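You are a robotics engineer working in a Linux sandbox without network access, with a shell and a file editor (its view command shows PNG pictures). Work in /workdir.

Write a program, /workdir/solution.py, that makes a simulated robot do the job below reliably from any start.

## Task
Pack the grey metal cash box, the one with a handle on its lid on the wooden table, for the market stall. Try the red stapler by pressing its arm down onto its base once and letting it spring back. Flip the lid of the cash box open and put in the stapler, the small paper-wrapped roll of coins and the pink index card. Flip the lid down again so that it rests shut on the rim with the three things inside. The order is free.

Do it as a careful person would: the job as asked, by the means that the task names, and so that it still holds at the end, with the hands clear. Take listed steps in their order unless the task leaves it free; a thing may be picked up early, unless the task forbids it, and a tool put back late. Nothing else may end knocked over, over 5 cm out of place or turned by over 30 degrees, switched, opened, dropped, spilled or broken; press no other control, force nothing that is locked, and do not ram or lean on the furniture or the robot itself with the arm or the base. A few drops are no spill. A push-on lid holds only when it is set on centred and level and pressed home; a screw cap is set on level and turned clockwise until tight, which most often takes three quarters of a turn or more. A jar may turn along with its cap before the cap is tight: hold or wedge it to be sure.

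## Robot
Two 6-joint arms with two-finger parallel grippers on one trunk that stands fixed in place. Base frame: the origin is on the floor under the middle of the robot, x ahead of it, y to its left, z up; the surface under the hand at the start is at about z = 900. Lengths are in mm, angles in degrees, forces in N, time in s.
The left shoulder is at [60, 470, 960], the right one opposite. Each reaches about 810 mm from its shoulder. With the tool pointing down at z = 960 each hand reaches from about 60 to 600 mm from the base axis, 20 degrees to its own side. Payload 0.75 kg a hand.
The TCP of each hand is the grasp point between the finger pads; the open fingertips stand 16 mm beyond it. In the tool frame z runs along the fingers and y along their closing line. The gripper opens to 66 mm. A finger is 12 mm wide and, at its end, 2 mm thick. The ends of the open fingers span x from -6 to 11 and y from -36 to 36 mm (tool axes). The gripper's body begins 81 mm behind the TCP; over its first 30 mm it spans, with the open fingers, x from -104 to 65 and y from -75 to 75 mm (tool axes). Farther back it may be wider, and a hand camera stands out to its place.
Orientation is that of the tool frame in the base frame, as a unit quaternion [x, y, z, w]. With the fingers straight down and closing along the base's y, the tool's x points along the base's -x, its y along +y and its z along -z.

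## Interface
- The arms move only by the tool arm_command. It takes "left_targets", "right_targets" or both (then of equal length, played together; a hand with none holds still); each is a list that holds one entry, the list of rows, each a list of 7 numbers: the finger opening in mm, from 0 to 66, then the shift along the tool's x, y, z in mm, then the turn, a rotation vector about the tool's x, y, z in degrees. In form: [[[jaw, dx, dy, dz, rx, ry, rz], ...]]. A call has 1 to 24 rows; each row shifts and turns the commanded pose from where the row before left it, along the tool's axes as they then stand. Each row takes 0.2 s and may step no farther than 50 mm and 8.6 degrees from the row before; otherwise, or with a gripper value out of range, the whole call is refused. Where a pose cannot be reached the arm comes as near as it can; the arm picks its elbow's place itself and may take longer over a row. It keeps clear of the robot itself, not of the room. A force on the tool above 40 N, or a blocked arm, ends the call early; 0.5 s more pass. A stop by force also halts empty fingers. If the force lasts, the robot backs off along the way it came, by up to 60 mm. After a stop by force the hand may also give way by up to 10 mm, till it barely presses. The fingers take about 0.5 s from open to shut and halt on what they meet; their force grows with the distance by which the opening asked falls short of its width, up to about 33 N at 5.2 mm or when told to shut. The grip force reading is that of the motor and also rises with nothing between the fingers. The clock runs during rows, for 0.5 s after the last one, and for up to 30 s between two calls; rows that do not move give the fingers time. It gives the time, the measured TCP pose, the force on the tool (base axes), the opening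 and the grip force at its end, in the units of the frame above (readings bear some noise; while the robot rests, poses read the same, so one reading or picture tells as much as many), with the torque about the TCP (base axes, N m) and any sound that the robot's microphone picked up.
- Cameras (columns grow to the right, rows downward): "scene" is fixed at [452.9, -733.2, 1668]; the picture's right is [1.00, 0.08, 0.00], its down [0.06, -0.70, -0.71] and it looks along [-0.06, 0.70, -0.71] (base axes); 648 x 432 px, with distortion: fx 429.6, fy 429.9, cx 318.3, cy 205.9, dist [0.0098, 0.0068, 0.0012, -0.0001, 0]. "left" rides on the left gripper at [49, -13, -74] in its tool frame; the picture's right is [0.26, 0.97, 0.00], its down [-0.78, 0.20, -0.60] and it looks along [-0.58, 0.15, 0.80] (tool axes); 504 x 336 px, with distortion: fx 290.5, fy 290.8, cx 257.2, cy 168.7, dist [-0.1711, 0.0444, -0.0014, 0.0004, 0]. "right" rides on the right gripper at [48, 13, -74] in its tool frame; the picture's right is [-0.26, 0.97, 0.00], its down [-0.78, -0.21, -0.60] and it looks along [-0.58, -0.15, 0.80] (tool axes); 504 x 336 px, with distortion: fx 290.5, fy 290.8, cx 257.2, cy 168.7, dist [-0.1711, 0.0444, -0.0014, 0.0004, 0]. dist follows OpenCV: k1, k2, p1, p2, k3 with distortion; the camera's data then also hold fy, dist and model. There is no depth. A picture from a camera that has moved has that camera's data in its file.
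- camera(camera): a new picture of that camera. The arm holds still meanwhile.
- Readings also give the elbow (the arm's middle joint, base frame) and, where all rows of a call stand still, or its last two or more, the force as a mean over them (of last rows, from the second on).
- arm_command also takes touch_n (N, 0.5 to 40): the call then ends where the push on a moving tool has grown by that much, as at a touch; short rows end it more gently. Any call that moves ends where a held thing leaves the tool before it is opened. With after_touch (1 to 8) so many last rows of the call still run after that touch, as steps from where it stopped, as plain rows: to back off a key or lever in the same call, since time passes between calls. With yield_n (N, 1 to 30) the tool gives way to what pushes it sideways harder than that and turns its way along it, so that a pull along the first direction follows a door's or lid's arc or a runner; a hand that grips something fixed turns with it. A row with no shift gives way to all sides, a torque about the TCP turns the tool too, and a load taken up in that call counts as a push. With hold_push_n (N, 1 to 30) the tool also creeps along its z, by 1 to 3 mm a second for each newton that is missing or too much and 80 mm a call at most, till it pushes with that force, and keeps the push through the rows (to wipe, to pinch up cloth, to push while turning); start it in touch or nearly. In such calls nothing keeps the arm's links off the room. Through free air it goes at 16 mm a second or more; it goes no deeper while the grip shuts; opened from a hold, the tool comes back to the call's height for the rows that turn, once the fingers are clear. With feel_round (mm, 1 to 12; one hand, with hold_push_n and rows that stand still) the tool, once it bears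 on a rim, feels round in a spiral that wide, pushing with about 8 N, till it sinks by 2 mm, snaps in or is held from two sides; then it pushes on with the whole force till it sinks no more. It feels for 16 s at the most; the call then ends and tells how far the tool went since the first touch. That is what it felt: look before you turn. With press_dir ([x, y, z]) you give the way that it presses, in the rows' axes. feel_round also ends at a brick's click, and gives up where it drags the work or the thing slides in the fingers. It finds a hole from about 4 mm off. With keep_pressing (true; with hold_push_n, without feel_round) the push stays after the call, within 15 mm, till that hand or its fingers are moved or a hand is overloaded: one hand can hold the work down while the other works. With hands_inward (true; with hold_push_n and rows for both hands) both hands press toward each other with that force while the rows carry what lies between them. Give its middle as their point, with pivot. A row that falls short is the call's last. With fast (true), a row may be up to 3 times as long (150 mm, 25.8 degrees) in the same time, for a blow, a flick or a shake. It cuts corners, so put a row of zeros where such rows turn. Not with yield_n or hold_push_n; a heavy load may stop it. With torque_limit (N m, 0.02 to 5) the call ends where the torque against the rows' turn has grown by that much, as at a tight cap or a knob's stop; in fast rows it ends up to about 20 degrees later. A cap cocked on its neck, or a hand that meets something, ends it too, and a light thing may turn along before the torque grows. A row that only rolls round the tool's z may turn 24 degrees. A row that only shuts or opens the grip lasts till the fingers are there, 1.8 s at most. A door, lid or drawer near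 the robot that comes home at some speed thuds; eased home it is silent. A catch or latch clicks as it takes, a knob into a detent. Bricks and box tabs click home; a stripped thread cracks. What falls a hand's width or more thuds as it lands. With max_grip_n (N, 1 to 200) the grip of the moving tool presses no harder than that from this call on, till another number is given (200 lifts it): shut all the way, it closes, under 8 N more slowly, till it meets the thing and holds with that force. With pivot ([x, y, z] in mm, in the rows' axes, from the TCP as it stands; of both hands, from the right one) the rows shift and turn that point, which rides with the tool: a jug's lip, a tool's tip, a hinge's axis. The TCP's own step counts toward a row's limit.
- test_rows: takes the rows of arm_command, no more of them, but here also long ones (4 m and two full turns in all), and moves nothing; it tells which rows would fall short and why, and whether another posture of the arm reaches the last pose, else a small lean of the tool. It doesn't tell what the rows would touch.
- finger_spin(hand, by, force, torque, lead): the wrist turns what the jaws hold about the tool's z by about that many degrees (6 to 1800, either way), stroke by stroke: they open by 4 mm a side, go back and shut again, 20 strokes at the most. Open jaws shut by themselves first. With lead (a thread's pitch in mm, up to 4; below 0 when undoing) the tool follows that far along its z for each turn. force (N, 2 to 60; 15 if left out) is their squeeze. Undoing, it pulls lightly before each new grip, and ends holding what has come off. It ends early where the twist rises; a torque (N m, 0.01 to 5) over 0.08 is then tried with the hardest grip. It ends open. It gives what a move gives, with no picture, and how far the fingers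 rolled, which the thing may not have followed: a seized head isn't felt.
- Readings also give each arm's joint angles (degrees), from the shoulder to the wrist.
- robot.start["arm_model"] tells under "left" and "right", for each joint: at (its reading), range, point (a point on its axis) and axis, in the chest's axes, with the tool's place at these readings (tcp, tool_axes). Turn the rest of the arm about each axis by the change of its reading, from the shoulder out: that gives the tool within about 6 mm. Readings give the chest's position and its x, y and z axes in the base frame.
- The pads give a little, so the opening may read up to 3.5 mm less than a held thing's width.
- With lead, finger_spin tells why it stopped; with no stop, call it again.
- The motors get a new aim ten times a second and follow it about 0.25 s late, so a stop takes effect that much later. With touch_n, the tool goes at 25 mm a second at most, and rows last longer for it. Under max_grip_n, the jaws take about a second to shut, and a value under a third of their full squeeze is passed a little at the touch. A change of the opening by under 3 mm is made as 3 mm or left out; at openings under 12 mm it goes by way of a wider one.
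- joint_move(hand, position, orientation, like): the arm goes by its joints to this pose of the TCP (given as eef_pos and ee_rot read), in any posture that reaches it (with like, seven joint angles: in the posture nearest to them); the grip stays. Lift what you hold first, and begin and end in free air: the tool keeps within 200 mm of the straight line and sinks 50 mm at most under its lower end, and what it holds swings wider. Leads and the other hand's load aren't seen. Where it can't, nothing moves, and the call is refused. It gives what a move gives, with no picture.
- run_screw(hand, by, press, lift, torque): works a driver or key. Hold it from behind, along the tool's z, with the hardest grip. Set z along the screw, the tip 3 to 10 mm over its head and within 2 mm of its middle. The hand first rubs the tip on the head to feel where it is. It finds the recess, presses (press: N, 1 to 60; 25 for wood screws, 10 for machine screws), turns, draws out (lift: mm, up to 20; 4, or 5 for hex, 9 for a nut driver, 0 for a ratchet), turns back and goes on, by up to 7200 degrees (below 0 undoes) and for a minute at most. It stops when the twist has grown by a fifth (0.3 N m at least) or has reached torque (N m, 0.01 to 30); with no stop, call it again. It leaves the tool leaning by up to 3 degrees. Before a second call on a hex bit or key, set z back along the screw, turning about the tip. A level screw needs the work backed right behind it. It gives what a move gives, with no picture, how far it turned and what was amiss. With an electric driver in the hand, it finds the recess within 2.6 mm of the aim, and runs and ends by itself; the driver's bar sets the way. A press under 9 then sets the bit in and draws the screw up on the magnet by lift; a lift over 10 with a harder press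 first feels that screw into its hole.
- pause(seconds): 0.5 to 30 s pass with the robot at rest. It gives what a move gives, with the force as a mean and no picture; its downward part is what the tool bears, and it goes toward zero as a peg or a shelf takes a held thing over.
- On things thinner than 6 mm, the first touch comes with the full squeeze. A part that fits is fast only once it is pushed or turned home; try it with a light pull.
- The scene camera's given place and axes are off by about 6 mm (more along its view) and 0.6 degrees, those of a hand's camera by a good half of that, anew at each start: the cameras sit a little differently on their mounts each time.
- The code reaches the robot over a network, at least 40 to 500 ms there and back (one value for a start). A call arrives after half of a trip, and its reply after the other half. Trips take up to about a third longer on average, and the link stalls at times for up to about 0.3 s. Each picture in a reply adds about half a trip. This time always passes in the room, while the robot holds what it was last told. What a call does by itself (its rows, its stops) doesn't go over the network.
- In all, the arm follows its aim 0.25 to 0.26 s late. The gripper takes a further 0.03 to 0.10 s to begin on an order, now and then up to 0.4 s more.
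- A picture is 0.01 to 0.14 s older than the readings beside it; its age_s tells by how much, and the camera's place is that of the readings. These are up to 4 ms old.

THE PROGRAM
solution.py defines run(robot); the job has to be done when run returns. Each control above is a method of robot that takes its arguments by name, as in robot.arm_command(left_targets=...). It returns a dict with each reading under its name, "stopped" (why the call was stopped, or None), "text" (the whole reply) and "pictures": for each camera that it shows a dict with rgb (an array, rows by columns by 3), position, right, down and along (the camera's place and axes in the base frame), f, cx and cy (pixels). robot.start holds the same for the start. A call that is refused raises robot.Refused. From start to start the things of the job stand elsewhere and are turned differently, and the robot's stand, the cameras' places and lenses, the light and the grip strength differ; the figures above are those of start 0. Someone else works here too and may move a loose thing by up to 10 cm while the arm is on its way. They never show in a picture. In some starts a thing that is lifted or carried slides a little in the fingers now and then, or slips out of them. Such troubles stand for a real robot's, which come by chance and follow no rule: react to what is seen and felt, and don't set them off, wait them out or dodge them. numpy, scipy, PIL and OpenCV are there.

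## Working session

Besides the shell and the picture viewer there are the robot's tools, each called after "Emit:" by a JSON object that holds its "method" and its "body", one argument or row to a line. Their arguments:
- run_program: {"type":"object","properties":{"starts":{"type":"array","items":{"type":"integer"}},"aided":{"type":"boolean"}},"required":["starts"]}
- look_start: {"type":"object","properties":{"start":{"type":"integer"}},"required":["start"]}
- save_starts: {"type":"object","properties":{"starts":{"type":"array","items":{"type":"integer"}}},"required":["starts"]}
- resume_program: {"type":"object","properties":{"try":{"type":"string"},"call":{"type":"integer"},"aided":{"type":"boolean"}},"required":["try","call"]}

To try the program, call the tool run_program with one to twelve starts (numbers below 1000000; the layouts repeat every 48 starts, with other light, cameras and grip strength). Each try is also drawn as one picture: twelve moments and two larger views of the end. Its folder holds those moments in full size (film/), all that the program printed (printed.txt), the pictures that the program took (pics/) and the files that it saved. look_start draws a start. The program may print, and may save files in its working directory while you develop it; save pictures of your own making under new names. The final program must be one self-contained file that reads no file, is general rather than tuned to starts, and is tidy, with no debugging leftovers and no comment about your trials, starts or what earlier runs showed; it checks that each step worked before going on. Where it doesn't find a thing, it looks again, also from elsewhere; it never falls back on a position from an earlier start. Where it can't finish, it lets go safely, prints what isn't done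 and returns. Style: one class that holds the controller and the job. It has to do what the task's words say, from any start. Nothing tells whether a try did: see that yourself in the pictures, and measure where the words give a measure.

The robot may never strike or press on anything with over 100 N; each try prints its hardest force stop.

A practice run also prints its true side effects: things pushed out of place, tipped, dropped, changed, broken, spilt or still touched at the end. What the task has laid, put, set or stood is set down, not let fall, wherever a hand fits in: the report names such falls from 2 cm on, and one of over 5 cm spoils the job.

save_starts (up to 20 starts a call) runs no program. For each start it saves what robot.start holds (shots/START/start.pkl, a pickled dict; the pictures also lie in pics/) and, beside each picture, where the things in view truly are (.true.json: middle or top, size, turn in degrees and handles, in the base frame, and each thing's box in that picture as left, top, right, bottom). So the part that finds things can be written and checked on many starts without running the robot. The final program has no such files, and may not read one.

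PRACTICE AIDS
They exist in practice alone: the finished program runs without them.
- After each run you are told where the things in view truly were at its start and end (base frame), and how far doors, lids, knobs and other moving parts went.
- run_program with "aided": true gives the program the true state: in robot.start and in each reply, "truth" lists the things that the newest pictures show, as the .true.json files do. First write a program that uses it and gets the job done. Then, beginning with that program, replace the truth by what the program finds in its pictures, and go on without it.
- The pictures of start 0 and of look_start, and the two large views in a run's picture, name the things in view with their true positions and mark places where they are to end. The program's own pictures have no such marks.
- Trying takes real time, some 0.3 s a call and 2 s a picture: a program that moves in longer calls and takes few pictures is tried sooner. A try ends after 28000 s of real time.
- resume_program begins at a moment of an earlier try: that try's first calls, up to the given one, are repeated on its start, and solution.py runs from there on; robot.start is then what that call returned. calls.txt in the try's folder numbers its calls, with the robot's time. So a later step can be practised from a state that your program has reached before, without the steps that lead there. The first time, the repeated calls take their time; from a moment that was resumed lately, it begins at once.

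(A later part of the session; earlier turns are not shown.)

```bash
cd /workdir; wc -l parts/*.py; cat tools/many.sh; cat tools/short.sh; cat tools/chain2.py
```

```text
   197 parts/a_base.py
    29 parts/b_class.py
    79 parts/c_shapes.py
    55 parts/d_kin.py
   350 parts/e_vision.py
   169 parts/f_motion.py
   142 parts/g_room.py
   294 parts/h_look.py
   238 parts/i_things.py
   119 parts/j_card.py
   246 parts/k_lid.py
    91 parts/l_job.py
  2009 total
#!/bin/bash
# many.sh out seed... : all layouts
cd /workdir; export OMP_NUM_THREADS=1; out=$1; shift
for seed in "$@"; do for s in $(seq 0 47); do echo $s:$seed; done; done | xargs -P2 -n1 timeout 400 python3 tools/chain2.py > $out 2>&1
echo "runs $(grep -c '^[0-9]' $out), with setbacks $(grep -c '<<' $out), failed $(grep -c 'Not done\|TIMEOUT' $out)"
sed -E 's/ (lid|turn|stand):[lr][01]\.[0-9]//g; s/ put:[lr][0-9.]+//g; s/ press:[lr]0\.[0-9]//; s/ (drag|pinch|pull):[lr]0\.[0-9]//g'
# whole job, kinematic, with a person who moves a thing; arguments layout:seed
from chain import *
import builtins,os
class Dry2(Dry):
    def check_in_place(p,arm,name):
        if name!=p.victim or p.person.random()<(0.6 if name==BOX else 0.45): return
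        p.victim=None; place=p.place_of(name)
        for _ in range(200):
            a=p.person.uniform(0,6.28); d=p.person.uniform(45,100); new=place+[d*np.cos(a),d*np.sin(a),p.person.uniform(-30,30)*(0.5 if name==BOX else 1)]
            others=[b for b in p.blocks(p.lid,[name]) if b[0]!='shelves']+([] if name==BOX else [('solid',p.pose_of(BOX),(125,84,50))])
            others=[('card',*b[1:]) if b[0]==CARD else b for b in others]
            c=apply(lying(*new),p.things[name].balls[:,:3])
            if p.thing_slack(name,lying(*new)[None],others)>0.4 and c[:,0].min()>p.edge+(15 if name==BOX else -5 if name==CARD else 10) and c[:,1].max()<p.left_end+10:
                p.believe(name,new); p.ev.append('PERSON(%s,%d,%d,%d)'%(name[:4],*(new-place))); raise Setback('moved')
    def steps_left(p):
        if p.keep: pickle.dump({k:v for k,v in vars(p).items() if k!='swept'},open('/tmp/ch_%s_%d.pkl'%(p.tag,p.n),'wb')); p.ev.append('#%d'%p.n); p.n+=1
        return super().steps_left() if time.time()-p.t0<p.limit else p.ev.append('TIMEOUT') or []
def revive(tag,n):
    p=Dry2.__new__(Dry2); vars(p).update(pickle.load(open('/tmp/ch_%s_%d.pkl'%(tag,n),'rb'))); p.swept=[]; p.keep=False; p.ev=[]; return p
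if __name__=='__main__':
    for tag in sys.argv[1:]:
        s,seed=map(int,tag.split(':')); t=time.time(); p=Dry2(Fake(s)); p.s=s; p.ev=[]; p.tray=23; p.t0=t; p.limit=200
        p.random=np.random.default_rng(seed); p.person=np.random.default_rng([s,seed]); p.victim=[None,STAPLER,COINS,CARD,BOX][(s+seed)%5 if seed else 0]
        p.keep=bool(os.environ.get('KEEP')); p.tag=tag; p.n=0
        pr=builtins.print; builtins.print=lambda *a,**k:p.ev.append('<<'+(a[0] if 'Not done' in a[0] else a[0].split(': ')[-1])+'>>')
        try: p.work()
        finally: builtins.print=pr
        print(tag,'%ds'%(time.time()-t),' '.join(e for e in p.ev if e!='<<moved.>>'),flush=True)
```

```bash
cd /workdir; cat /tmp/m1.txt | sh tools/short.sh | cut -c1-420
```

```text
0:1 27s PERSON(stap,-32,32,-7) press:l0.0 ASIDE(stap) stage:l1.1 MOVE(-12,-30,36) pack:r0.1 pack:r0.0 MOVE(3,41,-33)
1:1 33s turn:l2.2 ASIDE(stap) stage:l0.5 MOVE(-53,22,0) pack:r3.9 PERSON(coin,48,5,-3) pack:r3.2 pack:l0.2 MOVE(64,-2,0)
3:1 27s ASIDE(stap) stage:l4.2 pack:r3.0 pack:r1.1 pull:r2.1 PERSON(cash,-53,-55,-6) MOVE(39,49,7)
2:1 44s turn:r2.7 ASIDE(stap) stage:l2.6 stage:r0.5 ASIDE(coin) stage:r0.4 MOVE(-36,-66,15) turn:r2.7 PERSON(inde,-12,-49,-27) pack:r0.7 pack:r0.4 MOVE(58,51,-8)
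4:1 27s ASIDE(stap) stage:l2.2 MOVE(-38,-25,44) pack:r0.2 pack:r0.3 MOVE(37,31,-37)
6:1 24s ASIDE(stap) stage:l0.5 pack:r1.4 PERSON(coin,49,-3,-2) pack:r1.9 pack:r0.7 pull:r1.9
7:1 20s PERSON(inde,50,-7,6) pack:r2.2 pack:r0.9 pull:r1.8
8:1 39s ASIDE(stap) stage:r0.7 ASIDE(coin) stage:r0.0 PERSON(cash,31,-38,-11) ASIDE(coin) stage:r0.0 MOVE(-52,20,-58) pack:r0.0 pack:r0.1 MOVE(23,2,75)
5:1 112s PERSON(stap,63,24,0) press:l1.1 turn:r3.0 ASIDE(stap) <<there is no other place for the stapler.>> turn:r3.0 ASIDE(stap) <<there is no other place for the stapler.>> turn:r3.0 ASIDE(stap) <<there is no other place for the stapler.>> turn:r3.0 ASIDE(stap) <<there is no other place for the stapler.>> turn:r3.0 ASIDE(stap) <<there is no other place for the stapler.>> turn:r3.0 ASIDE(stap) <<there is no other pl
9:1 23s MOVE(-41,-23,68) pack:r0.3 pack:r0.4 MOVE(40,27,-77)
10:1 20s PERSON(stap,4,-93,-6) press:r0.0 pack:r0.3 pack:r0.3
11:1 21s pack:r0.4 PERSON(coin,69,-37,15) pack:r0.3 pack:r0.3
12:1 44s ASIDE(stap) stage:l0.0 stage:r0.6 ASIDE(coin) stage:r0.0 MOVE(-33,-5,-62) PERSON(inde,3,-67,-19) pack:r0.1 pack:r0.1 MOVE(36,-13,60)
13:1 42s ASIDE(stap) stage:r2.5 ASIDE(coin) stage:r0.9 MOVE(-23,0,-58) PERSON(cash,75,17,-13) pack:r0.2 pack:r0.1 MOVE(-40,-16,68)
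14:1 30s press:l1.7 ASIDE(coin) stage:r0.3 MOVE(-27,-41,46) pack:r0.0 pack:r0.5 MOVE(7,47,-47)
15:1 22s pack:r0.2 pack:r0.7 PERSON(stap,-32,-73,10) pack:r0.2
16:1 26s MOVE(-16,-28,41) pack:r0.1 PERSON(coin,59,23,-20) pack:r0.2 pack:r0.1 MOVE(-2,56,-48)
17:1 37s ASIDE(stap) stage:l0.6 ASIDE(coin) stage:r1.4 PERSON(inde,38,24,-24) pack:r1.5 pack:l0.8 pull:r1.8
19:1 40s ASIDE(stap) stage:l0.0 stage:r0.7 ASIDE(coin) stage:r0.0 MOVE(-48,-4,-71) pack:r0.0 pack:r0.0 MOVE(55,-26,75)
18:1 60s ASIDE(coin) stage:r0.4 PERSON(cash,17,-50,-4) ASIDE(stap) stage:l0.7 stage:r1.2 ASIDE(coin) stage:r0.4 MOVE(-7,-23,-62) drag:l1.1 pack:r0.3 pack:r0.3 MOVE(-17,57,62)
21:1 25s MOVE(-15,-30,38) pack:r0.0 PERSON(coin,50,24,-5) pack:r0.1 pack:r0.3 MOVE(-3,59,-41)
20:1 37s PERSON(stap,16,-77,-16) press:l0.0 ASIDE(stap) stage:l0.8 MOVE(-38,4,-21) pack:r0.1 pack:l0.9 MOVE(39,-8,22)
22:1 27s MOVE(-24,-22,44) PERSON(inde,51,21,-13) pack:r0.0 pack:r0.0 MOVE(13,32,-46)
23:1 42s ASIDE(stap) stage:r0.0 PERSON(cash,-48,10,-12) ASIDE(stap) stage:r0.0 ASIDE(coin) stage:r0.0 MOVE(-46,-36,53) pack:r0.0 pack:r0.0 MOVE(106,29,-36)
24:1 35s ASIDE(stap) stage:l1.4 stage:l6.7 stand:l2.8 pack:r0.7 pack:l2.8
25:1 37s PERSON(stap,-28,38,-26) press:l0.2 ASIDE(stap) stage:l0.5 stage:r0.8 ASIDE(coin) stage:r0.0 MOVE(-55,-3,-70) pack:r0.1 pack:r0.1 MOVE(56,-4,69)
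26:1 38s turn:r2.7 ASIDE(stap) stage:l2.6 ASIDE(coin) stage:r0.1 PERSON(coin,-74,-18,15) turn:r2.9 MOVE(-67,-5,-15) turn:r2.9 pack:r0.4 pack:r0.3 MOVE(65,3,22) turn:r2.7
27:1 34s turn:r2.9 ASIDE(stap) stage:l0.2 stage:r0.6 MOVE(-45,-16,-24) turn:r2.9 PERSON(inde,42,21,2) pack:r0.5 pack:r0.2 MOVE(50,24,19) turn:r2.9
28:1 37s ASIDE(stap) stage:l0.4 stage:r1.2 ASIDE(coin) stage:r0.2 PERSON(cash,57,-25,2) pack:r0.7 pack:r0.6 MOVE(-70,6,-9)
29:1 25s ASIDE(stap) stage:l0.8 pack:r3.4 pack:r0.3
30:1 35s PERSON(stap,-7,77,-20) press:l0.0 ASIDE(stap) stage:l0.3 stage:r0.7 ASIDE(coin) stage:r0.0 MOVE(17,-40,53) pack:r0.0 pack:r0.0 MOVE(-35,38,-56)
31:1 31s ASIDE(stap) stage:r0.1 ASIDE(coin) stage:r0.0 MOVE(-38,-4,-67) pack:r0.0 pack:r0.0 MOVE(40,-2,68)
32:1 26s ASIDE(stap) stage:l0.4 PERSON(inde,-34,-63,-23) pack:r0.8 pack:r0.5
33:1 27s pack:r0.9 pack:r0.7 PERSON(cash,-3,-55,-10) pack:r0.4 MOVE(-6,38,11)
34:1 19s pack:r0.8 pack:r0.4
35:1 17s PERSON(stap,-48,-17,-26) press:l0.3 stand:r4.9 pack:r0.5 pack:r5.4
36:1 25s MOVE(17,-11,-53) pack:r0.2 PERSON(coin,41,41,-1) pack:r0.0 pack:l0.4 MOVE(-40,26,48)
37:1 30s ASIDE(stap) stage:r0.8 MOVE(-42,-7,-73) PERSON(inde,52,5,5) pack:r0.0 pack:r0.2 MOVE(45,-10,79)
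38:1 22s ASIDE(stap) stage:l0.3 pack:r0.7 pack:r0.4 pull:r1.5
40:1 16s PERSON(stap,-52,57,-6) press:l0.0 stand:l2.7 pack:r0.2 pack:l2.6
39:1 33s ASIDE(stap) stage:l4.1 ASIDE(coin) stage:r6.8 ASIDE(stap) stage:l0.4 pack:r6.6 pack:l1.5 pull:l1.1 MOVE(-20,25,7)
42:1 32s ASIDE(stap) stage:l0.2 ASIDE(coin) stage:r1.4 PERSON(inde,-53,-24,-26) ASIDE(stap) stage:l0.3 pack:r4.2 pack:l1.4
41:1 42s ASIDE(stap) stage:l0.0 stage:r0.6 ASIDE(coin) stage:r0.1 PERSON(coin,45,9,-8) ASIDE(coin) stage:r0.2 MOVE(-39,2,-65) pack:r0.2 pack:r0.1 MOVE(44,-19,59)
43:1 24s PERSON(cash,7,-87,-3) pack:r0.3 pack:r0.8 MOVE(-13,90,0)
44:1 35s ASIDE(stap) stage:l0.4 stage:r0.9 ASIDE(coin) stage:r0.3 MOVE(-48,2,-21) pack:r0.3 pack:r0.2 MOVE(38,5,19)
45:1 30s PERSON(stap,23,74,-21) press:l0.2 ASIDE(stap) stage:l0.3 MOVE(-55,-18,-14) pack:r0.5 pack:r0.3 MOVE(53,10,17)
46:1 23s MOVE(-56,-42,48) stand:l3.1 pack:r0.3 pack:l3.2 MOVE(36,42,-54)
47:1 26s MOVE(-45,-27,48) PERSON(inde,35,-75,29) pack:r0.0 pack:r0.1 MOVE(30,44,-55)
0:2 26s ASIDE(stap) stage:l1.1 MOVE(-14,-30,36) pack:r0.0 pack:r0.0 MOVE(11,51,-32)
1:2 32s ASIDE(stap) stage:l1.1 MOVE(-49,28,3) drag:l1.9 pack:r4.2 pack:l0.4 MOVE(40,-6,-4)
3:2 24s ASIDE(stap) stage:l3.7 pack:r1.5 pack:r0.9 pull:r1.8
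2:2 52s turn:r2.7 ASIDE(stap) stage:l2.8 PERSON(cash,36,-55,3) ASIDE(stap) stage:l2.2 stage:r0.8 ASIDE(coin) stage:r0.4 MOVE(-61,-33,6) pack:r0.6 pack:r0.4 MOVE(31,76,-15) turn:r2.8
4:2 28s PERSON(stap,-9,-52,12) press:l0.5 ASIDE(stap) stage:l1.9 MOVE(-38,-25,43) pack:r0.2 pack:r0.4 MOVE(42,45,-46)
5:2 35s turn:r3.1 ASIDE(stap) stage:l0.8 stage:r0.6 MOVE(-75,16,-15) turn:r3.0 pack:r0.3 pack:r0.2 MOVE(54,-7,11) turn:r3.0
6:2 26s ASIDE(stap) stage:l0.5 PERSON(inde,45,0,12) pack:r1.2 pack:r0.7 pull:r1.8
7:2 25s pack:r2.8 PERSON(cash,-24,-53,-6) pack:r0.6 pack:r0.4 MOVE(24,28,11)
8:2 32s ASIDE(stap) stage:r0.7 ASIDE(coin) stage:r0.1 MOVE(-32,-5,-66) pack:r0.0 pack:r0.0 MOVE(27,8,68)
9:2 28s PERSON(stap,-51,-31,-10) press:l0.0 ASIDE(stap) stage:r0.3 MOVE(-45,-23,70) pack:r0.2 pack:r0.2 MOVE(44,38,-70)
11:2 21s PERSON(inde,54,-3,-4) pack:r0.3 pack:r0.3
10:2 26s ASIDE(stap) stage:l0.5 pack:r0.3 PERSON(coin,48,-8,4) pack:r0.4 pack:r0.2 MOVE(0,-31,0)
13:2 30s ASIDE(stap) stage:r2.5 ASIDE(coin) stage:r1.2 MOVE(-24,0,-59) pack:r0.1 pack:r0.0 MOVE(20,4,61)
12:2 43s ASIDE(stap) stage:l0.0 stage:r0.6 ASIDE(coin) stage:r0.0 MOVE(-33,-3,-63) PERSON(cash,-51,-30,6) MOVE(9,-2,-67) pack:r0.0 pack:r0.0 MOVE(58,18,63)
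14:2 26s press:l1.7 PERSON(stap,-2,91,13) ASIDE(coin) stage:r0.3 MOVE(-30,-40,44) pack:r0.0 pack:r5.4 MOVE(28,52,-49)
15:2 21s pack:r0.0 PERSON(coin,-38,-55,-1) pack:r0.1 pack:r0.7
16:2 24s MOVE(-20,-28,41) PERSON(inde,62,-28,7) pack:r0.0 pack:r0.1 MOVE(21,30,-42)
17:2 45s ASIDE(stap) stage:l0.6 PERSON(cash,52,29,-13) ASIDE(stap) stage:l0.2 ASIDE(coin) stage:r1.0 MOVE(-31,-47,-72) pack:r1.0 pack:l0.2 MOVE(-32,8,77)
18:2 35s ASIDE(coin) stage:r0.3 stage:l1.2 MOVE(0,5,80) pack:l0.1 pack:l0.1 MOVE(-11,12,-87)
20:2 27s MOVE(-42,5,-20) pack:r0.1 PERSON(coin,29,-33,-8) pack:r0.1 pack:l1.3 MOVE(32,-7,17)
19:2 37s ASIDE(stap) stage:l0.0 stage:r0.6 ASIDE(coin) stage:r0.0 MOVE(-42,-3,-72) pack:r0.0 pack:r0.0 PERSON(stap,-2,66,14) pack:r0.0 MOVE(36,2,76)
21:2 23s MOVE(-15,-30,38) PERSON(inde,72,-3,1) pack:r0.0 pack:r0.3 MOVE(1,36,-33)
22:2 31s lid:r2.3 MOVE(-22,-23,45) PERSON(cash,-38,-29,9) ASIDE(stap) stage:r0.0 MOVE(-12,-8,30) pack:r0.1 pack:r0.0 MOVE(27,46,-38)
23:2 25s ASIDE(stap) stage:r0.0 MOVE(-43,-28,44) turn:r2.3 pack:r0.0 pack:r0.1 MOVE(49,36,-45)
24:2 37s ASIDE(stap) stage:l1.8 PERSON(stap,-45,30,-19) ASIDE(stap) stage:l1.3 stage:l6.5 stand:l6.2 pack:r0.7 pack:l5.9
```

```bash
cd /workdir; cat parts/a_base.py parts/b_class.py parts/g_room.py
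```

```text
"""Pack the cash box: try the stapler, open the lid, put the three things in and shut it.

Lengths are in mm and angles in degrees. Poses are 4 x 4 matrices, and the geometry
helpers take whole stacks of them, so that many candidate motions are rated at once.
"""
from collections import Counter
from contextlib import contextmanager
from functools import partial
from itertools import islice
from types import SimpleNamespace

import cv2
import numpy as np
from scipy.ndimage import maximum_filter
from scipy.spatial.transform import Rotation

X, Y, Z = 0, 1, 2
TABLE, BOARD = 900.0, 19.0

# The arm, as six joints: waist, shoulder, elbow, forearm roll, wrist pitch, tool roll.
UPPER_ARM, FOREARM, HAND, CRANK = 305.9, 300.0, 199.7, 11.31
JOINT_LOW = np.array([-110.0, -65, 47, -166, 16, -162])
JOINT_HIGH = np.array([110.0, 63, 162, 166, 118, 162])
JOINT_EASE = np.array([14, 14, 21, 14, 14, 14])
JOINT_RESERVE = np.array([10, 5, 10, 6, 6, 8])
JOINT_ENDS = np.array([[-174, -103, 15, -174, 1, -174], [174, 69.3, 177, 174, 125.3, 174]])
JOINT_STEP = 36.0
DEAD_BAND = np.array([0.12, 0.15, 0.2, 0.35, 0.35, 0.6])
FRICTION = np.array([0.15, 0.1, 0.1, 0.2, 0.25, 0.2])
LOAD_FRICTION = np.array([0, 0.1, 0.07, 0, 0, 0])
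SAG = np.array([0, 0.14, 0.1, 0, 0, 0])
TIP = 16.0
OPEN = 66.0
FINGER = np.array([(x, y, z) for xs, y, z in (((-2.2, 7.8), 0, 16), ((-2.2, 7.8), 1.7, 16),
                                              ((-10.3, 12.1), 2.1, -8), ((-11, 12.8), 11.6, -8)) for x in xs])

# The things. The box's y points to its front, the stapler's x to its nose.
BOX, STAPLER, COINS, CARD, STAMP, PRESS = "cash box", "stapler", "coin roll", "index card", "stamp", "badge press"
PACKED = (CARD, COINS, STAPLER)
BOX_FLOOR = 4.0
HINGE_Y, HINGE_Z, LID_OPEN = -86.0, 54.0, 105.0
LID_BLOCKS = [((0, 0, 78), (120, 79, 4)), ((0, 82, 65), (124, 2, 11)), ((0, -82, 65), (124, 2, 11)),
              ((123, 0, 65), (2, 83, 11)), ((-123, 0, 65), (2, 83, 11)), ((0, 0, 85), (47, 5, 5))]
LID_TOP = 81.5

# The motions: jaw openings, widths of what is held, and the bounds of the values that are planned.
LIFT, BACK_OFF, AMPLE, CARD_INSIDE, CIRCLE, RECOIL = 70.0, 55.0, 15.0, 15.0, 17.0, 22.0
MOST_TRIES = 12
GRIPS = {
    STAPLER: SimpleNamespace(taking=56, leaving=44, widths=(27, 40), bounds=[(-10, 10), (-42, 42), (0, 0), (0, 1)]),
    COINS: SimpleNamespace(taking=37, leaving=33, widths=(19, 29), bounds=[(-10, 10), (-38, 38), (-24, 24), (0, 1)]),
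    CARD: SimpleNamespace(taking=56, leaving=13, widths=(0, 5)),
}
PINCH = [(6, 40), (-65, 65), (-70, 70), (12, 24), (0, 1), (0, 45)]
LAYING = [(-50, 50), (-32, 32), (-200, 200), (26, 45)]
FLICK = [(-42, 42), (15, 22), (-55, 55), (5, 35), (0, 1)]
PULL = [(-90, 90), (-50, 50), (31, 38), (-50, 50), (-12, 30), (0, 1)]
FLICK_MARKS = [(0, 211, 6), (0, 186, -32), (0, 167, -32), (0, 163, 125), (0, 150, 41),
               (35, 158, -3), (55, 158, -3), (75, 158, -3), (96, 158, -3)]
PULL_ANGLES = np.array([LID_OPEN, LID_OPEN, 88, 70])
LOWERING_MARKS = [(68, 160, 3), (50, 159, -1), (30, 160, -3), (15, 162, -3), (5.5, 164, -3),
                  (4.5, 204, -3), (3, 225, 16)]


def turn(axis, degrees):
    """Rotation about a coordinate axis."""
    angle = np.radians(degrees)
    i, j = (axis + 1) % 3, (axis + 2) % 3
    pose = np.zeros(np.shape(angle) + (4, 4))
    pose[..., 3, 3] = pose[..., axis, axis] = 1
    pose[..., i, i] = pose[..., j, j] = np.cos(angle)
    pose[..., j, i] = np.sin(angle)
    pose[..., i, j] = -np.sin(angle)
    return pose


def shift(x=0.0, y=0.0, z=0.0):
    """Translation."""
    pose = np.zeros(np.broadcast(x, y, z).shape + (4, 4)) + np.eye(4)
    pose[..., X, 3], pose[..., Y, 3], pose[..., Z, 3] = x, y, z
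    return pose


def motion(step):
    """Pose of a step given as a translation followed by a rotation vector."""
    step = np.asarray(step, float)
    pose = shift(step[..., 0], step[..., 1], step[..., 2])
    pose[..., :3, :3] = Rotation.from_rotvec(np.radians(step[..., 3:])).as_matrix()
    return pose


def step_between(first, second):
    """The step, in the axes of the first pose, that leads to the second."""
    change = inverse(first) @ second
    return np.r_[change[:3, 3], np.degrees(Rotation.from_matrix(change[:3, :3]).as_rotvec())]


def inverse(pose):
    result = np.zeros_like(pose)
    result[..., :3, :3] = np.swapaxes(pose[..., :3, :3], -1, -2)
    result[..., :3, 3:] = -result[..., :3, :3] @ pose[..., :3, 3:]
    result[..., 3, 3] = 1
    return result


def apply(pose, points):
    return points @ np.swapaxes(pose[..., :3, :3], -1, -2) + pose[..., None, :3, 3]


def aimed(azimuth, tilt, roll):
    """Tool orientation: tilted from straight down toward an azimuth, then rolled."""
    return turn(Z, azimuth) @ turn(Y, 180 - tilt) @ turn(Z, roll)


def lying(x, y, yaw, height=0.0):
    """Pose of a thing that lies on the table."""
    return shift(x, y, TABLE + height) @ turn(Z, yaw)


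def place_in(pose):
    """The x, y and yaw of a pose."""
    return np.array([pose[X, 3], pose[Y, 3], bearing(pose[Y, X], pose[X, X])])


def downward(pitch, roll, flip):
    """Tool orientation near straight down, closing along y, and turned end for end where flip is over a half."""
    return turn(X, roll) @ turn(Y, 180 + pitch) @ turn(Z, 180 * np.round(flip))


def sidelong(azimuth, dip, flip):
    """Tool orientation that dips below the level, with one finger over the other."""
    return aimed(azimuth, 90 - dip, 180 * np.round(flip) - 90)


def tips(back=0.0, aside=0.0):
    """The TCP as seen from between the fingertips, drawn back and moved along the closing line."""
    return shift(-2.8, aside, -TIP - back)


def stacked(*poses):
    return np.stack(np.broadcast_arrays(*poses), -3)


def grid(x, y, z):
    """Points whose coordinates are broadcast against each other."""
    return np.stack(np.broadcast_arrays(x, y, z), -1).astype(float)


def columns(*values):
    """Trial values, made ready to be combined with the marks of a motion."""
    return [np.asarray(value)[..., None] for value in values]


def hinged(angle):
    """Turns points of the box's frame along with its lid."""
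    return shift(0, HINGE_Y, HINGE_Z) @ turn(X, angle) @ shift(0, -HINGE_Y, -HINGE_Z)


def wrapped(degrees, period=360):
    return (degrees + period / 2) % period - period / 2


def bearing(y, x):
    return np.degrees(np.arctan2(y, x))


def rounded_outline(half_x, half_y, z, radius=8.0):
    """Corner points of a level rectangle with rounded corners."""
    angles = np.radians(np.arange(4)[:, None] * 90 + [0, 45, 90])
    x = np.array([[1], [-1], [-1], [1]]) * (half_x - radius) + radius * np.cos(angles)
    y = np.array([[1], [1], [-1], [-1]]) * (half_y - radius) + radius * np.sin(angles)
    return np.stack([x.ravel(), y.ravel(), np.full(12, float(z))], -1)


def border_probes(half_x, half_y, z, gap, spacing):
    """Probes (x, y, z, weight) just inside and just outside a level rectangle."""
    probes = []
    for sign in (1, -1):
        for offset, weight in ((-gap, 1), (gap, -1)):
            for x in np.linspace(gap - half_x, half_x - gap, int(2 * half_x / spacing) + 2)[1:-1]:
                probes.append((x, sign * (half_y + offset), z, weight))
            for y in np.linspace(gap - half_y, half_y - gap, int(2 * half_y / spacing) + 2)[1:-1]:
                probes.append((sign * (half_x + offset), y, z, weight))
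    return probes


def line_probes(half_x, half_y, z):
    """Probes (x, y, z, weight) on a level rectangle: 1 where it runs along x, -1 where along y."""
    xs, ys = (np.linspace(-half, half, int(half / 6) + 2)[1:-1] for half in (half_x, half_y))
    return [probe for sign in (1, -1)
            for probe in [(x, sign * half_y, z, 1) for x in xs] + [(sign * half_x, y, z, -1) for y in ys]]


class Setback(Exception):
    """A step did not work out; the reason is its message."""


class CashBoxPacker:
    """Controls the two arms, one at a time, and does the job with them."""

    def __init__(self, robot):
        self.robot = robot
        self.random = np.random.default_rng(0)
        self.things = self.build_things()
        self.arms = {name: SimpleNamespace(name=name, shoulder=np.array([60.0, y, 960.0]), jaw=OPEN, load=None,
                                           heading=np.ones(6), bias=np.zeros((2, 6)))
                     for name, y in (("left", 470), ("right", -470))}
        self.wood = {}
        self.heard = ""
        self.pressed = False
        self.packed = {}
        self.lid = 0.0
        self.latched = True
        self.stroke, self.lean = 119, 4
        self.box_home = np.zeros(3)
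        self.swept = []
        self.edge = None
        self.left_end, self.right_end = 170.0, -440.0
        self.tray_side = -1200.0
        self.start_estimate()
        self.note(robot.start)
        for arm in self.arms.values():
            arm.home = arm.read
            arm.sight = self.make_view(arm.name, robot.start["pictures"][arm.name])
        self.scene = self.make_view("scene", robot.start["pictures"]["scene"])

    # -------------------------------------------------------------- planning
    # A recipe turns a batch of trial values into slacks and a dislike. A slack under 0
    # rules a trial out; from 1 on it is comfortable.

    def blocks(self, lid, without=()):
        """Boxes that the arms keep clear of: name, pose and half sizes."""
        near, far = (self.edge, self.edge) if self.edge else (280, 400)
        fixed = [("table", (near, 1400), (-1200, 1200), (400, TABLE)),
                 ("stand", (-500, 195), (-700, 700), (400, 835)),
                 ("tray", (near + 190, 1400), (self.tray_side, 1200), (400, TABLE + 28)),
                 ("scales", (near + 20, 1400), (-1200, self.right_end), (400, TABLE + 22)),
                 ("binder", (near + 385, 1400), (self.tray_side, 1200), (400, 1800)),
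                 ("wall", (near + (500 if self.things[PRESS].found else 385), 1400), (-1200, 1200), (400, 1800)),
                 ("shelves", (near + 150, 1400), (self.left_end, 1200), (400, 2000))]
        fixed += [("arm base", (0, 120), (y - 60, y + 60), (400, 1010)) for y in (470, -470)]
        if not self.edge:
            fixed.append(("unseen", (near, 1400), (-1200, 1200), (400, TABLE + 150)))
        blocks = [(name, shift(*np.mean(spans, 1)), np.ptp(spans, axis=1) / 2) for name, *spans in fixed]
        for name, thing in self.things.items():
            if thing.found and name not in without:
                pose = self.pose_of(name)
                blocks += [(name, pose @ shift(*middle), half) for middle, half in thing.blocks]
                if name == BOX:
                    blocks.append(("floor", pose, (119, 78, BOX_FLOOR)))
                    blocks += [(other, pose @ inside @ shift(*middle), half)
                               for other, inside in self.packed.items() for middle, half in self.things[other].blocks]
                    pose = pose @ hinged(lid)
                    blocks += [("lid", pose @ shift(*middle), half) for middle, half in LID_BLOCKS]
        return [block for block in blocks if block[0] not in without]

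    @contextmanager
    def supposing(self, place):
        """Plan as if the box stood at another place."""
        true_place, self.state[self.slots[BOX]] = self.place_of(BOX), place
        try:
            yield
        finally:
            self.state[self.slots[BOX]] = true_place

    def load_balls(self, arm, least_radius):
        """The balls of what the arm carries, in the tool's frame."""
        if arm.load is None:
            return np.zeros((0, 4))
        balls = self.things[arm.load].balls
        return np.c_[apply(arm.grip, balls[:, :3]), balls[:, 3].clip(least_radius)]

    @staticmethod
    def distances(points, pose, half):
        """How far points lie outside a box (below 0: inside)."""
        to_box = inverse(pose).astype(np.float32)
        local = to_box[:3, :3] @ points.reshape(-1, 3).T
        local += to_box[:3, 3:]
        np.abs(local, out=local)
        local -= np.float32(half)[:, None]
        inside = np.minimum(local.max(0), 0)
        np.maximum(local, 0, out=local)
        return (inside + np.sqrt(np.einsum("ij,ij->j", local, local))).reshape(points.shape[:-1])

    def gaps(self, arm, joints, jaw, blocks, touch=None, load=np.zeros((0, 4))):
        """The least room around the arm, beyond a margin that grows away from the fingertips.

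        touch tells, by a block's name, up to how many mm from their tips the fingers may touch it.
        """
        balls = self.hand_balls(jaw)
        centres, radii = self.arm_balls(arm, joints, np.vstack([balls, load]))
        depths = np.r_[TIP - balls[:, Z], np.full(len(radii) - len(balls), 300)]
        depths[len(balls):len(balls) + len(load)] = 45
        radii = radii + np.interp(depths, [0, 110, 300], [1, 5, 12])
        self.swept.append((centres, radii))
        trials = np.moveaxis(centres.astype(np.float32), (-2, -3), (0, 1)).reshape(len(radii), joints.shape[-2], -1, 3)
        trials, radii = np.ascontiguousarray(trials), np.float32(radii)[:, None]
        middles = trials.mean(2)
        reaches = np.sqrt(np.square(trials - middles[:, :, None]).sum(-1).max(2)) + radii
        rooms = np.full(trials.shape[:-1], AMPLE, np.float32)
        for name, pose, half in blocks:
            near = self.distances(middles, pose, half) < reaches + AMPLE
            near &= depths[:, None] >= (touch or {}).get(name, 0)
            rooms[near] = np.minimum(rooms[near], self.distances(trials[near], pose, half) - (radii * near)[near, None])
        return rooms.min(0).T.reshape(joints.shape[:-1])

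    def slacks(self, arm, poses, jaw, blocks, touch=None):
        """Slacks of a run of tool poses: joint ranges, joint jumps and room."""
        joints = self.joints_for(arm, poses)
        inside = np.minimum(joints - JOINT_LOW, JOINT_HIGH - joints) / JOINT_EASE
        jumps = (70 - abs(np.diff(joints, axis=-2))) / 25
        near = inside.min((-2, -1)) > -1
        room = np.full(len(joints), -2.0)
        if near.any():
            room[near] = self.gaps(arm, joints[near], jaw, blocks, touch).min(-1) / 10
        return [inside.min(-2), jumps.min((-2, -1), initial=1), room]

    def thing_slack(self, name, poses, blocks, margin=0.0):
        """Slack of the room around a thing that is moved through poses, apart from what it lies on."""
        balls = self.things[name].balls
        centres = apply(poses, balls[:, :3]).astype(np.float32)
        self.swept.append((centres, balls[:, 3] + margin))
        rooms = [(self.distances(centres, pose, half) - balls[:, 3] - margin).min((-2, -1))
                 for block, pose, half in blocks if block not in ("table", "floor", "stand", CARD)]
        return np.min(rooms + [np.full(centres.shape[:-3], 12)], 0) / 12

    def optimise(self, recipe, bounds, count=500):
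        """Breed the best values within bounds. The plan also holds the balls that its motions sweep."""
        low, high = np.array(bounds, float).T
        values = self.random.uniform(low, high, (3 * count, len(low)))
        for spread in np.geomspace(0.3, 0.012, 7 + len(low)):
            self.swept = []
            slacks, dislike = recipe(*values.T)
            slacks = np.hstack([np.reshape(slack, (len(values), -1)) for slack in slacks])
            penalties = np.clip(1 - slacks, 0, 1) ** 2 + 8 * np.maximum(0.25 - slacks, 0) + 3 * (slacks < 0)
            costs = penalties.sum(1) + dislike
            order = np.argsort(costs)[:count // 20]
            plan = SimpleNamespace(values=values[order[0]], cost=costs[order[0]], slack=slacks[order[0]].min())
            values = np.repeat(values[order], 20, axis=0)
            changed, crossed = self.random.random((2, *values.shape)) < [[[min(3 / len(low), 0.5)]], [[0.15]]]
            changed[::20] = crossed[::20] = False
            values = np.where(crossed, self.random.permutation(values), values)
            values = (values + changed * self.random.normal(size=values.shape) * spread * (high - low)).clip(low, high)
        self.swept = []
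        recipe(*plan.values[:, None])
        plan.swept = [np.c_[centres.reshape(-1, 3), np.resize(radii, centres.size // 3)]
                      for centres, radii in self.swept]
        return plan

    def plans(self, recipe, bounds):
        """The best plan of each arm that has one, for a recipe that takes the arm first."""
        plans = []
        for arm in self.arms.values():
            plans.append(self.optimise(partial(recipe, arm), bounds))
            plans[-1].arm = arm
        return [plan for plan in plans if plan.slack >= 0]

    @staticmethod
    def best(plans, complaint="there is no way"):
        plans = [plan for plan in plans if plan.slack >= 0]
        if not plans:
            raise Setback(complaint)
        return min(plans, key=lambda plan: plan.cost)

    @staticmethod
    def least_cost(plans):
        return min((plan.cost for plan in plans), default=np.inf)
```

```bash
cd /workdir; cat parts/i_things.py parts/l_job.py
```

```text
    # ------------------------------------------------------ stapler and coins

    def press_poses(self, *leaning):
        """Tool poses well over the stapler's nose, just over it, and with its arm down."""
        return self.pose_of(STAPLER) @ shift([52, 52, 54], 0, [90, 62, 38]) @ downward(*columns(*leaning)) @ tips()

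    def plan_press(self):
        blocks = self.blocks(self.lid, [STAPLER])

        def recipe(arm, pitch, roll, flip):
            slacks = self.slacks(arm, self.press_poses(pitch, roll, flip), 14, blocks)
            return slacks, (pitch / 30) ** 2 + (roll / 25) ** 2

        return self.plans(recipe, [(-28, 28), (-24, 24), (0, 1)])

    def try_stapler(self):
        """Press the stapler's arm down step by step, till it is low and goes no further, and let it spring back."""
        if not self.things[STAPLER].found:
            self.rediscover(STAPLER)
        plans = self.plan_press()
        if not plans:
            self.set_aside(STAPLER)
        plan = self.best(plans or self.plan_press(), "the stapler cannot be pressed")
        arm = plan.arm
        over, on, down = self.prepare(arm, STAPLER, partial(self.press_poses, *plan.values))
        self.set_jaw(arm, 14)
        self.glide(arm, on, 10)
        self.settle(arm)
        self.check_in_place(arm, STAPLER)
        left, self.heard = np.inf, ""
        for depth in (8, 16, 22, 28, 34, 40, 46, 52, 58, 64):
            stopped = self.attempt(partial(self.glide, arm, shift(z=-depth) @ on, free=False))
            left, before = min(left, (self.tool(arm) - down)[Z, 3]), left
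            self.pressed = "thud" in self.heard or -8 < left < 8 and (before - left < 0.8 or bool(stopped))
            if self.pressed or stopped or left < -8:
                break
        if self.pressed and not stopped and arm.force < 30:
            self.attempt(partial(self.glide, arm, shift(z=-depth - 3) @ on, free=False))
        self.glide(arm, over, 10, False)
        if not self.pressed:
            self.rediscover(STAPLER)
            raise Setback("the stapler's arm did not go down onto its base")

    @staticmethod
    def grasp(name, along, pitch, roll, flip):
        """The tool's pose in the frame of the stapler or the coin roll."""
        balance, height, depth = (-7, 42, 21) if name == STAPLER else (0, 12.5, 11 - abs(roll) / 6)
        return shift(balance + along, 0, height) @ downward(pitch, roll, flip) @ tips(-depth)

    @staticmethod
    def awkwardness(along, pitch, roll, _):
        return (along / 20) ** 2 + (pitch / 55) ** 2 + (roll / 35) ** 2

    def handling_slacks(self, arm, name, pose, grasp, blocks, taking):
        """Slacks of taking a thing up from a pose, or of setting it down there."""
        tool = pose @ grasp
        poses = stacked(shift(z=LIFT) @ tool, shift(z=LIFT / 2) @ tool, tool, tool @ shift(z=-25),
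                        tool @ shift(z=-BACK_OFF))
        jaw = GRIPS[name].taking if taking else GRIPS[name].leaving
        slacks = self.slacks(arm, poses, jaw, blocks, touch=dict.fromkeys(("table", "floor", CARD), 22))
        return slacks if taking else slacks + [self.thing_slack(name, stacked(pose, shift(z=LIFT) @ pose), blocks)]

    def in_box(self, x, y, yaw):
        return self.pose_of(BOX) @ shift(x, y, BOX_FLOOR) @ turn(Z, yaw)

    def later_blocks(self, name):
        """What a thing will be taken among, with the lid open. Opening it may push the box back a little."""
        blocks, recoil = self.blocks(LID_OPEN, [name]), shift(*-RECOIL * self.pose_of(BOX)[:3, Y])
        return blocks + [(block, recoil @ pose, half) for block, pose, half in blocks
                         if block in (BOX, "lid") and not self.lid]

    def plan_packing(self, name, take=True, reserved=()):
        """Plans to take the stapler or the coin roll and to put it into the open box, if possible off some balls."""
        blocks, later = self.blocks(LID_OPEN, [name]), self.later_blocks(name)

        def recipe(arm, x, y, yaw, *values):
            spot, grasp = self.in_box(x, y, yaw), self.grasp(name, *values)
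            slacks = self.handling_slacks(arm, name, spot, grasp, blocks, False)
            if take:
                slacks += self.handling_slacks(arm, name, self.pose_of(name), grasp, later, True)
            return slacks, self.awkwardness(*values) + np.maximum(8 - self.room_among(name, spot, reserved), 0) / 6

        return self.plans(recipe, [(-95, 95), (-55, 55), (-200, 200)] + GRIPS[name].bounds)

    def plan_taking(self, name):
        blocks = self.blocks(self.lid, [name])

        def recipe(arm, *values):
            return self.handling_slacks(arm, name, self.pose_of(name), self.grasp(name, *values), blocks, True), 0

        return self.plans(recipe, GRIPS[name].bounds)

    def room_among(self, name, pose, balls):
        """The least room between a thing at a pose and some balls."""
        middle, half = self.things[name].blocks[0]
        balls = np.vstack([np.zeros((0, 4)), *balls])
        balls = balls[balls[:, Z] - balls[:, 3] < TABLE + 2 * half[Z] + AMPLE]
        room = self.distances(apply(inverse(pose), balls[:, :3]), shift(*middle), half) - balls[:, 3]
        return room.min(-1, initial=2 * AMPLE)

    def plan_staging(self, name, next_arm, next_bounds, next_blocks, avoid):
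        """Plans to set a thing down elsewhere: clear of some balls, and where a given arm can take it later."""
        blocks, balls = self.blocks(self.lid, [name]), self.things[name].balls

        def recipe(arm, x, y, yaw, *values):
            spot, grasp = lying(x, y, yaw), self.grasp(name, *values[:4])
            next_grasp = turn(Z, 180 * np.round(values[4])) @ self.grasp(name, *values[5:])
            slacks = self.handling_slacks(arm, name, self.pose_of(name), grasp, blocks, True)
            slacks += self.handling_slacks(arm, name, spot, grasp, blocks, False)
            slacks += self.handling_slacks(next_arm, name, spot, next_grasp, next_blocks, True)
            centres = apply(spot, balls[:, :3])
            rooms = [centres[..., X] - self.edge + 5, self.left_end - 30 - centres[..., Y],
                     self.distances(centres, self.pose_of(BOX), (125, 84, 80))]
            slacks += [(room - balls[:, 3]).min(-1) / AMPLE for room in rooms]
            if self.things[CARD].found:
                room = self.distances(centres, self.pose_of(CARD), (63.5, 38, 60)) - balls[:, 3]
                slacks.append(np.maximum(room.min(-1) / AMPLE, 0))
            return slacks + [self.room_among(name, spot, avoid) / AMPLE - 0.3], self.awkwardness(*values[:4])

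        spots = [(self.edge + 25, self.edge + 300), (self.right_end, self.left_end), (-200, 200)]
        return self.plans(recipe, spots + GRIPS[name].bounds + [(0, 1)] + next_bounds)

    def take(self, arm, name, poses):
        """Take a thing up. A function gives the tool's poses: before it, close to it, at it and lifted."""
        _, close, there, lifted = self.prepare(arm, name, poses)
        self.set_jaw(arm, GRIPS[name].taking)
        self.glide(arm, close)
        self.settle(arm)
        self.check_in_place(arm, name)
        self.glide(arm, there, 8, False)
        self.grip(arm, name, GRIPS[name].widths)
        arm.load, arm.taken, self.things[name].found = name, there, False
        red = self.picture(arm.name).maps["red"] if name == STAPLER else None
        self.glide(arm, lifted, 12)
        if not self.holds(arm):
            raise Setback(f"the {name} has slipped from the fingers")
        if name == STAPLER and self.overlap(red, self.picture(arm.name).maps["red"]) < 0.65:
            raise Setback("the stapler has swung round in the fingers")

    @staticmethod
    def overlap(first, second):
        return np.minimum(first, second).sum() / (np.maximum(first, second).sum() + 1)

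    def holds(self, arm):
        """Whether the load is between the fingers. The card may be too thin for the jaws to tell, but it shows."""
        if arm.load != CARD or arm.width > 0.25:
            return arm.width >= GRIPS[arm.load].widths[0]
        ahead = apply(self.tool(arm), grid(np.arange(-40, 41, 4)[:, None], np.arange(-20, 21), 40))
        return np.median(self.values_at(self.picture(arm.name), ahead, "pink").data.sum(1)) > 0.7

    def put(self, arm, tool):
        """Carry the load to a pose of the tool, lower it till it rests and let go."""
        self.travel(arm, self.joints_for(arm, shift(z=LIFT) @ tool))
        self.settle(arm)
        self.check_in_place(arm, BOX)
        self.sink(arm, tool, 14)
        if (self.tool(arm) - tool)[Z, 3] > 12:
            raise Setback(f"the {arm.load} has met something on its way down")
        self.let_go(arm)
        self.glide(arm, self.tool(arm) @ shift(z=-BACK_OFF), 12, False)

    def let_go(self, arm):
        name, arm.load = arm.load, None
        self.believe(name, place_in(self.tool(arm) @ arm.grip), 12)
        self.set_jaw(arm, GRIPS[name].leaving)

    def move_thing(self, name, plan, spot):
        """Carry out a plan for the stapler or the coin roll. A function gives the pose for its first values."""
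        arm, grasp = plan.arm, self.grasp(name, *plan.values[3:7])

        def poses():
            tool = self.pose_of(name) @ grasp
            return tool @ shift(z=-BACK_OFF), tool @ shift(z=-25), tool, shift(z=LIFT) @ tool

        arm.grip = inverse(grasp)
        self.take(arm, name, poses)
        self.put(arm, spot(*plan.values[:3]) @ grasp)

    def set_aside(self, name, avoid=(), stand=None):
        """Move a thing out of some balls' way, to where it can be packed from; if need be, by way of both arms."""
        with self.supposing(self.place_of(BOX) if stand is None else stand):
            packings, later = self.plan_packing(name, take=False), self.later_blocks(name)
        packer = self.best(packings, f"the {name} cannot be put into the box").arm

        def direct():
            for packing in packings:
                bounds = [(value, value) for value in packing.values[3:]]
                for plan in self.plan_staging(name, packing.arm, bounds, later, avoid):
                    plan.cost += packing.cost
                    yield plan

        plans = list(direct())
        if self.least_cost(plans) > 5:
            relay = self.plan_staging(name, packer, GRIPS[name].bounds, self.blocks(self.lid, [name]), ())
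            if self.least_cost(relay) < self.least_cost(plans) - 4:
                self.restage(name, relay)
                plans = list(direct())
        self.restage(name, plans)

    def restage(self, name, plans):
        plan = self.best(plans, f"there is no other place for the {name}")
        self.move_thing(name, plan, lying)
        self.find(plan.arm, name)

    def loose(self):
        """The things that still lie on the table and may be set aside."""
        return [name for name in (STAPLER, COINS) if self.things[name].found]

    def easiest(self, planner, complaint):
        """A planner's best plan; where the loose things make that much harder, the best one without them."""
        plans = planner(())
        if self.least_cost(plans) > 2.5 and self.loose():
            free = planner(self.loose())
            plans = free if self.least_cost(free) < self.least_cost(plans) - 1.5 else plans
        return self.best(plans, complaint)

    def in_the_way(self, swept):
        return [name for name in self.loose() if self.room_among(name, self.pose_of(name), swept) < 0]

    def clear_way(self, planner, complaint):
        """A planner's easiest plan, with the things set aside that are in its way."""
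        plan = self.easiest(planner, complaint)
        for name in self.in_the_way(plan.swept):
            self.set_aside(name, plan.swept)
        return plan

    def pack_thing(self, name):
        last = self.plan_packing(STAPLER) if name == COINS and STAPLER in self.loose() else []
        reserved = self.best(last).swept if last else ()
        plans = self.plan_packing(name, reserved=reserved)
        if not plans and not self.plan_taking(name):
            self.shut_lid()
            raise Setback(f"the open lid was in the way of the {name}")
        if not plans:
            self.set_aside(name)
            plans = self.plan_packing(name, reserved=reserved)
        self.move_thing(name, self.best(plans, f"the {name} cannot be brought into the box"), self.in_box)

    # -------------------------------------------------------------------- job

    def steps_left(self):
        """What is still to do, in order: a description and the method that does it."""
        steps = [] if self.pressed else [("try the stapler", self.try_stapler)]
        if not self.lid and len(self.packed) < len(PACKED):
            steps.append(("open the lid", self.open_lid))
        steps += [(f"put the {name} in", partial(self.pack, name)) for name in PACKED if name not in self.packed]
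        if self.lid:
            steps.append(("shut the lid", self.shut_lid))
        elif not self.latched:
            steps.append(("press the lid home", self.press_home))
        if not self.box_is_home():
            steps.append(("put the cash box back in its place", partial(self.slide_box, self.box_home)))
        return steps

    def pack(self, name):
        if not self.lid:
            raise Setback("the lid is shut")
        if not self.things[name].found:
            self.rediscover(name)
        if not self.lies_in_box(name):
            self.pack_card() if name == CARD else self.pack_thing(name)
        if not self.observe(self.inspect(), name):
            self.rediscover(name)
        if not self.lies_in_box(name):
            raise Setback(f"the {name} does not lie in the box")
        self.packed[name] = shift(z=BOX_FLOOR) @ inverse(self.pose_of(BOX)) @ self.pose_of(name)
        self.things[name].found = False

    def lies_in_box(self, name):
        middle = (inverse(self.pose_of(BOX)) @ self.pose_of(name))[:2, 3]
        return (abs(middle) < [112, 71]).all()

    def put_back(self, arm):
        self.put(arm, self.plan_laying_back(arm) if arm.load == CARD else arm.taken)

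    def lower_load(self, arm):
        tool = self.tool(arm)
        self.sink(arm, shift(z=(arm.taken - tool)[Z, 3]) @ tool, 8)

    def recover(self):
        """Get the hands empty and clear after a setback, and see how the box stands."""
        for arm in self.arms.values():
            arm.bias[:] = 0
            for unload in (self.put_back, self.lower_load):
                if arm.load and self.holds(arm):
                    self.attempt(partial(unload, arm))
            if arm.load:
                self.let_go(arm)
            if abs(arm.read - arm.home).max() > 8:
                self.set_jaw(arm, max(arm.jaw, min(arm.width + 16, OPEN)))
                self.back_off(arm)
        if self.things[BOX].found and self.edge:
            self.inspect()

    def attempt(self, action):
        """Tells what went wrong with an action, if anything. A useless picture may upset the numerics as well."""
        try:
            action()
        except (Setback, self.robot.Refused, ValueError, IndexError, cv2.error) as setback:
            return str(setback) or "no reason was given"
        return None

    def park(self):
        for arm in self.arms.values():
            self.travel(arm, arm.home)

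    def work(self):
        for arm in self.arms.values():
            self.anchor(arm)
        if all(self.attempt(self.survey) for _ in range(3)):
            self.attempt(self.park)
            print("Nothing is done: the cash box or the table's edge was not found.")
            return
        tries = Counter()
        while steps := [step for step in self.steps_left() if tries[step[0]] < MOST_TRIES]:
            description, action = steps[0]
            tries[description] += 1
            if reason := self.attempt(action):
                print(f"Could not yet {description}: {reason}.")
                self.attempt(self.recover)
        if self.attempt(self.park):
            self.attempt(self.recover)
        for description, _ in self.steps_left():
            print(f"Not done: {description}.")


def run(robot):
    CashBoxPacker(robot).work()
```

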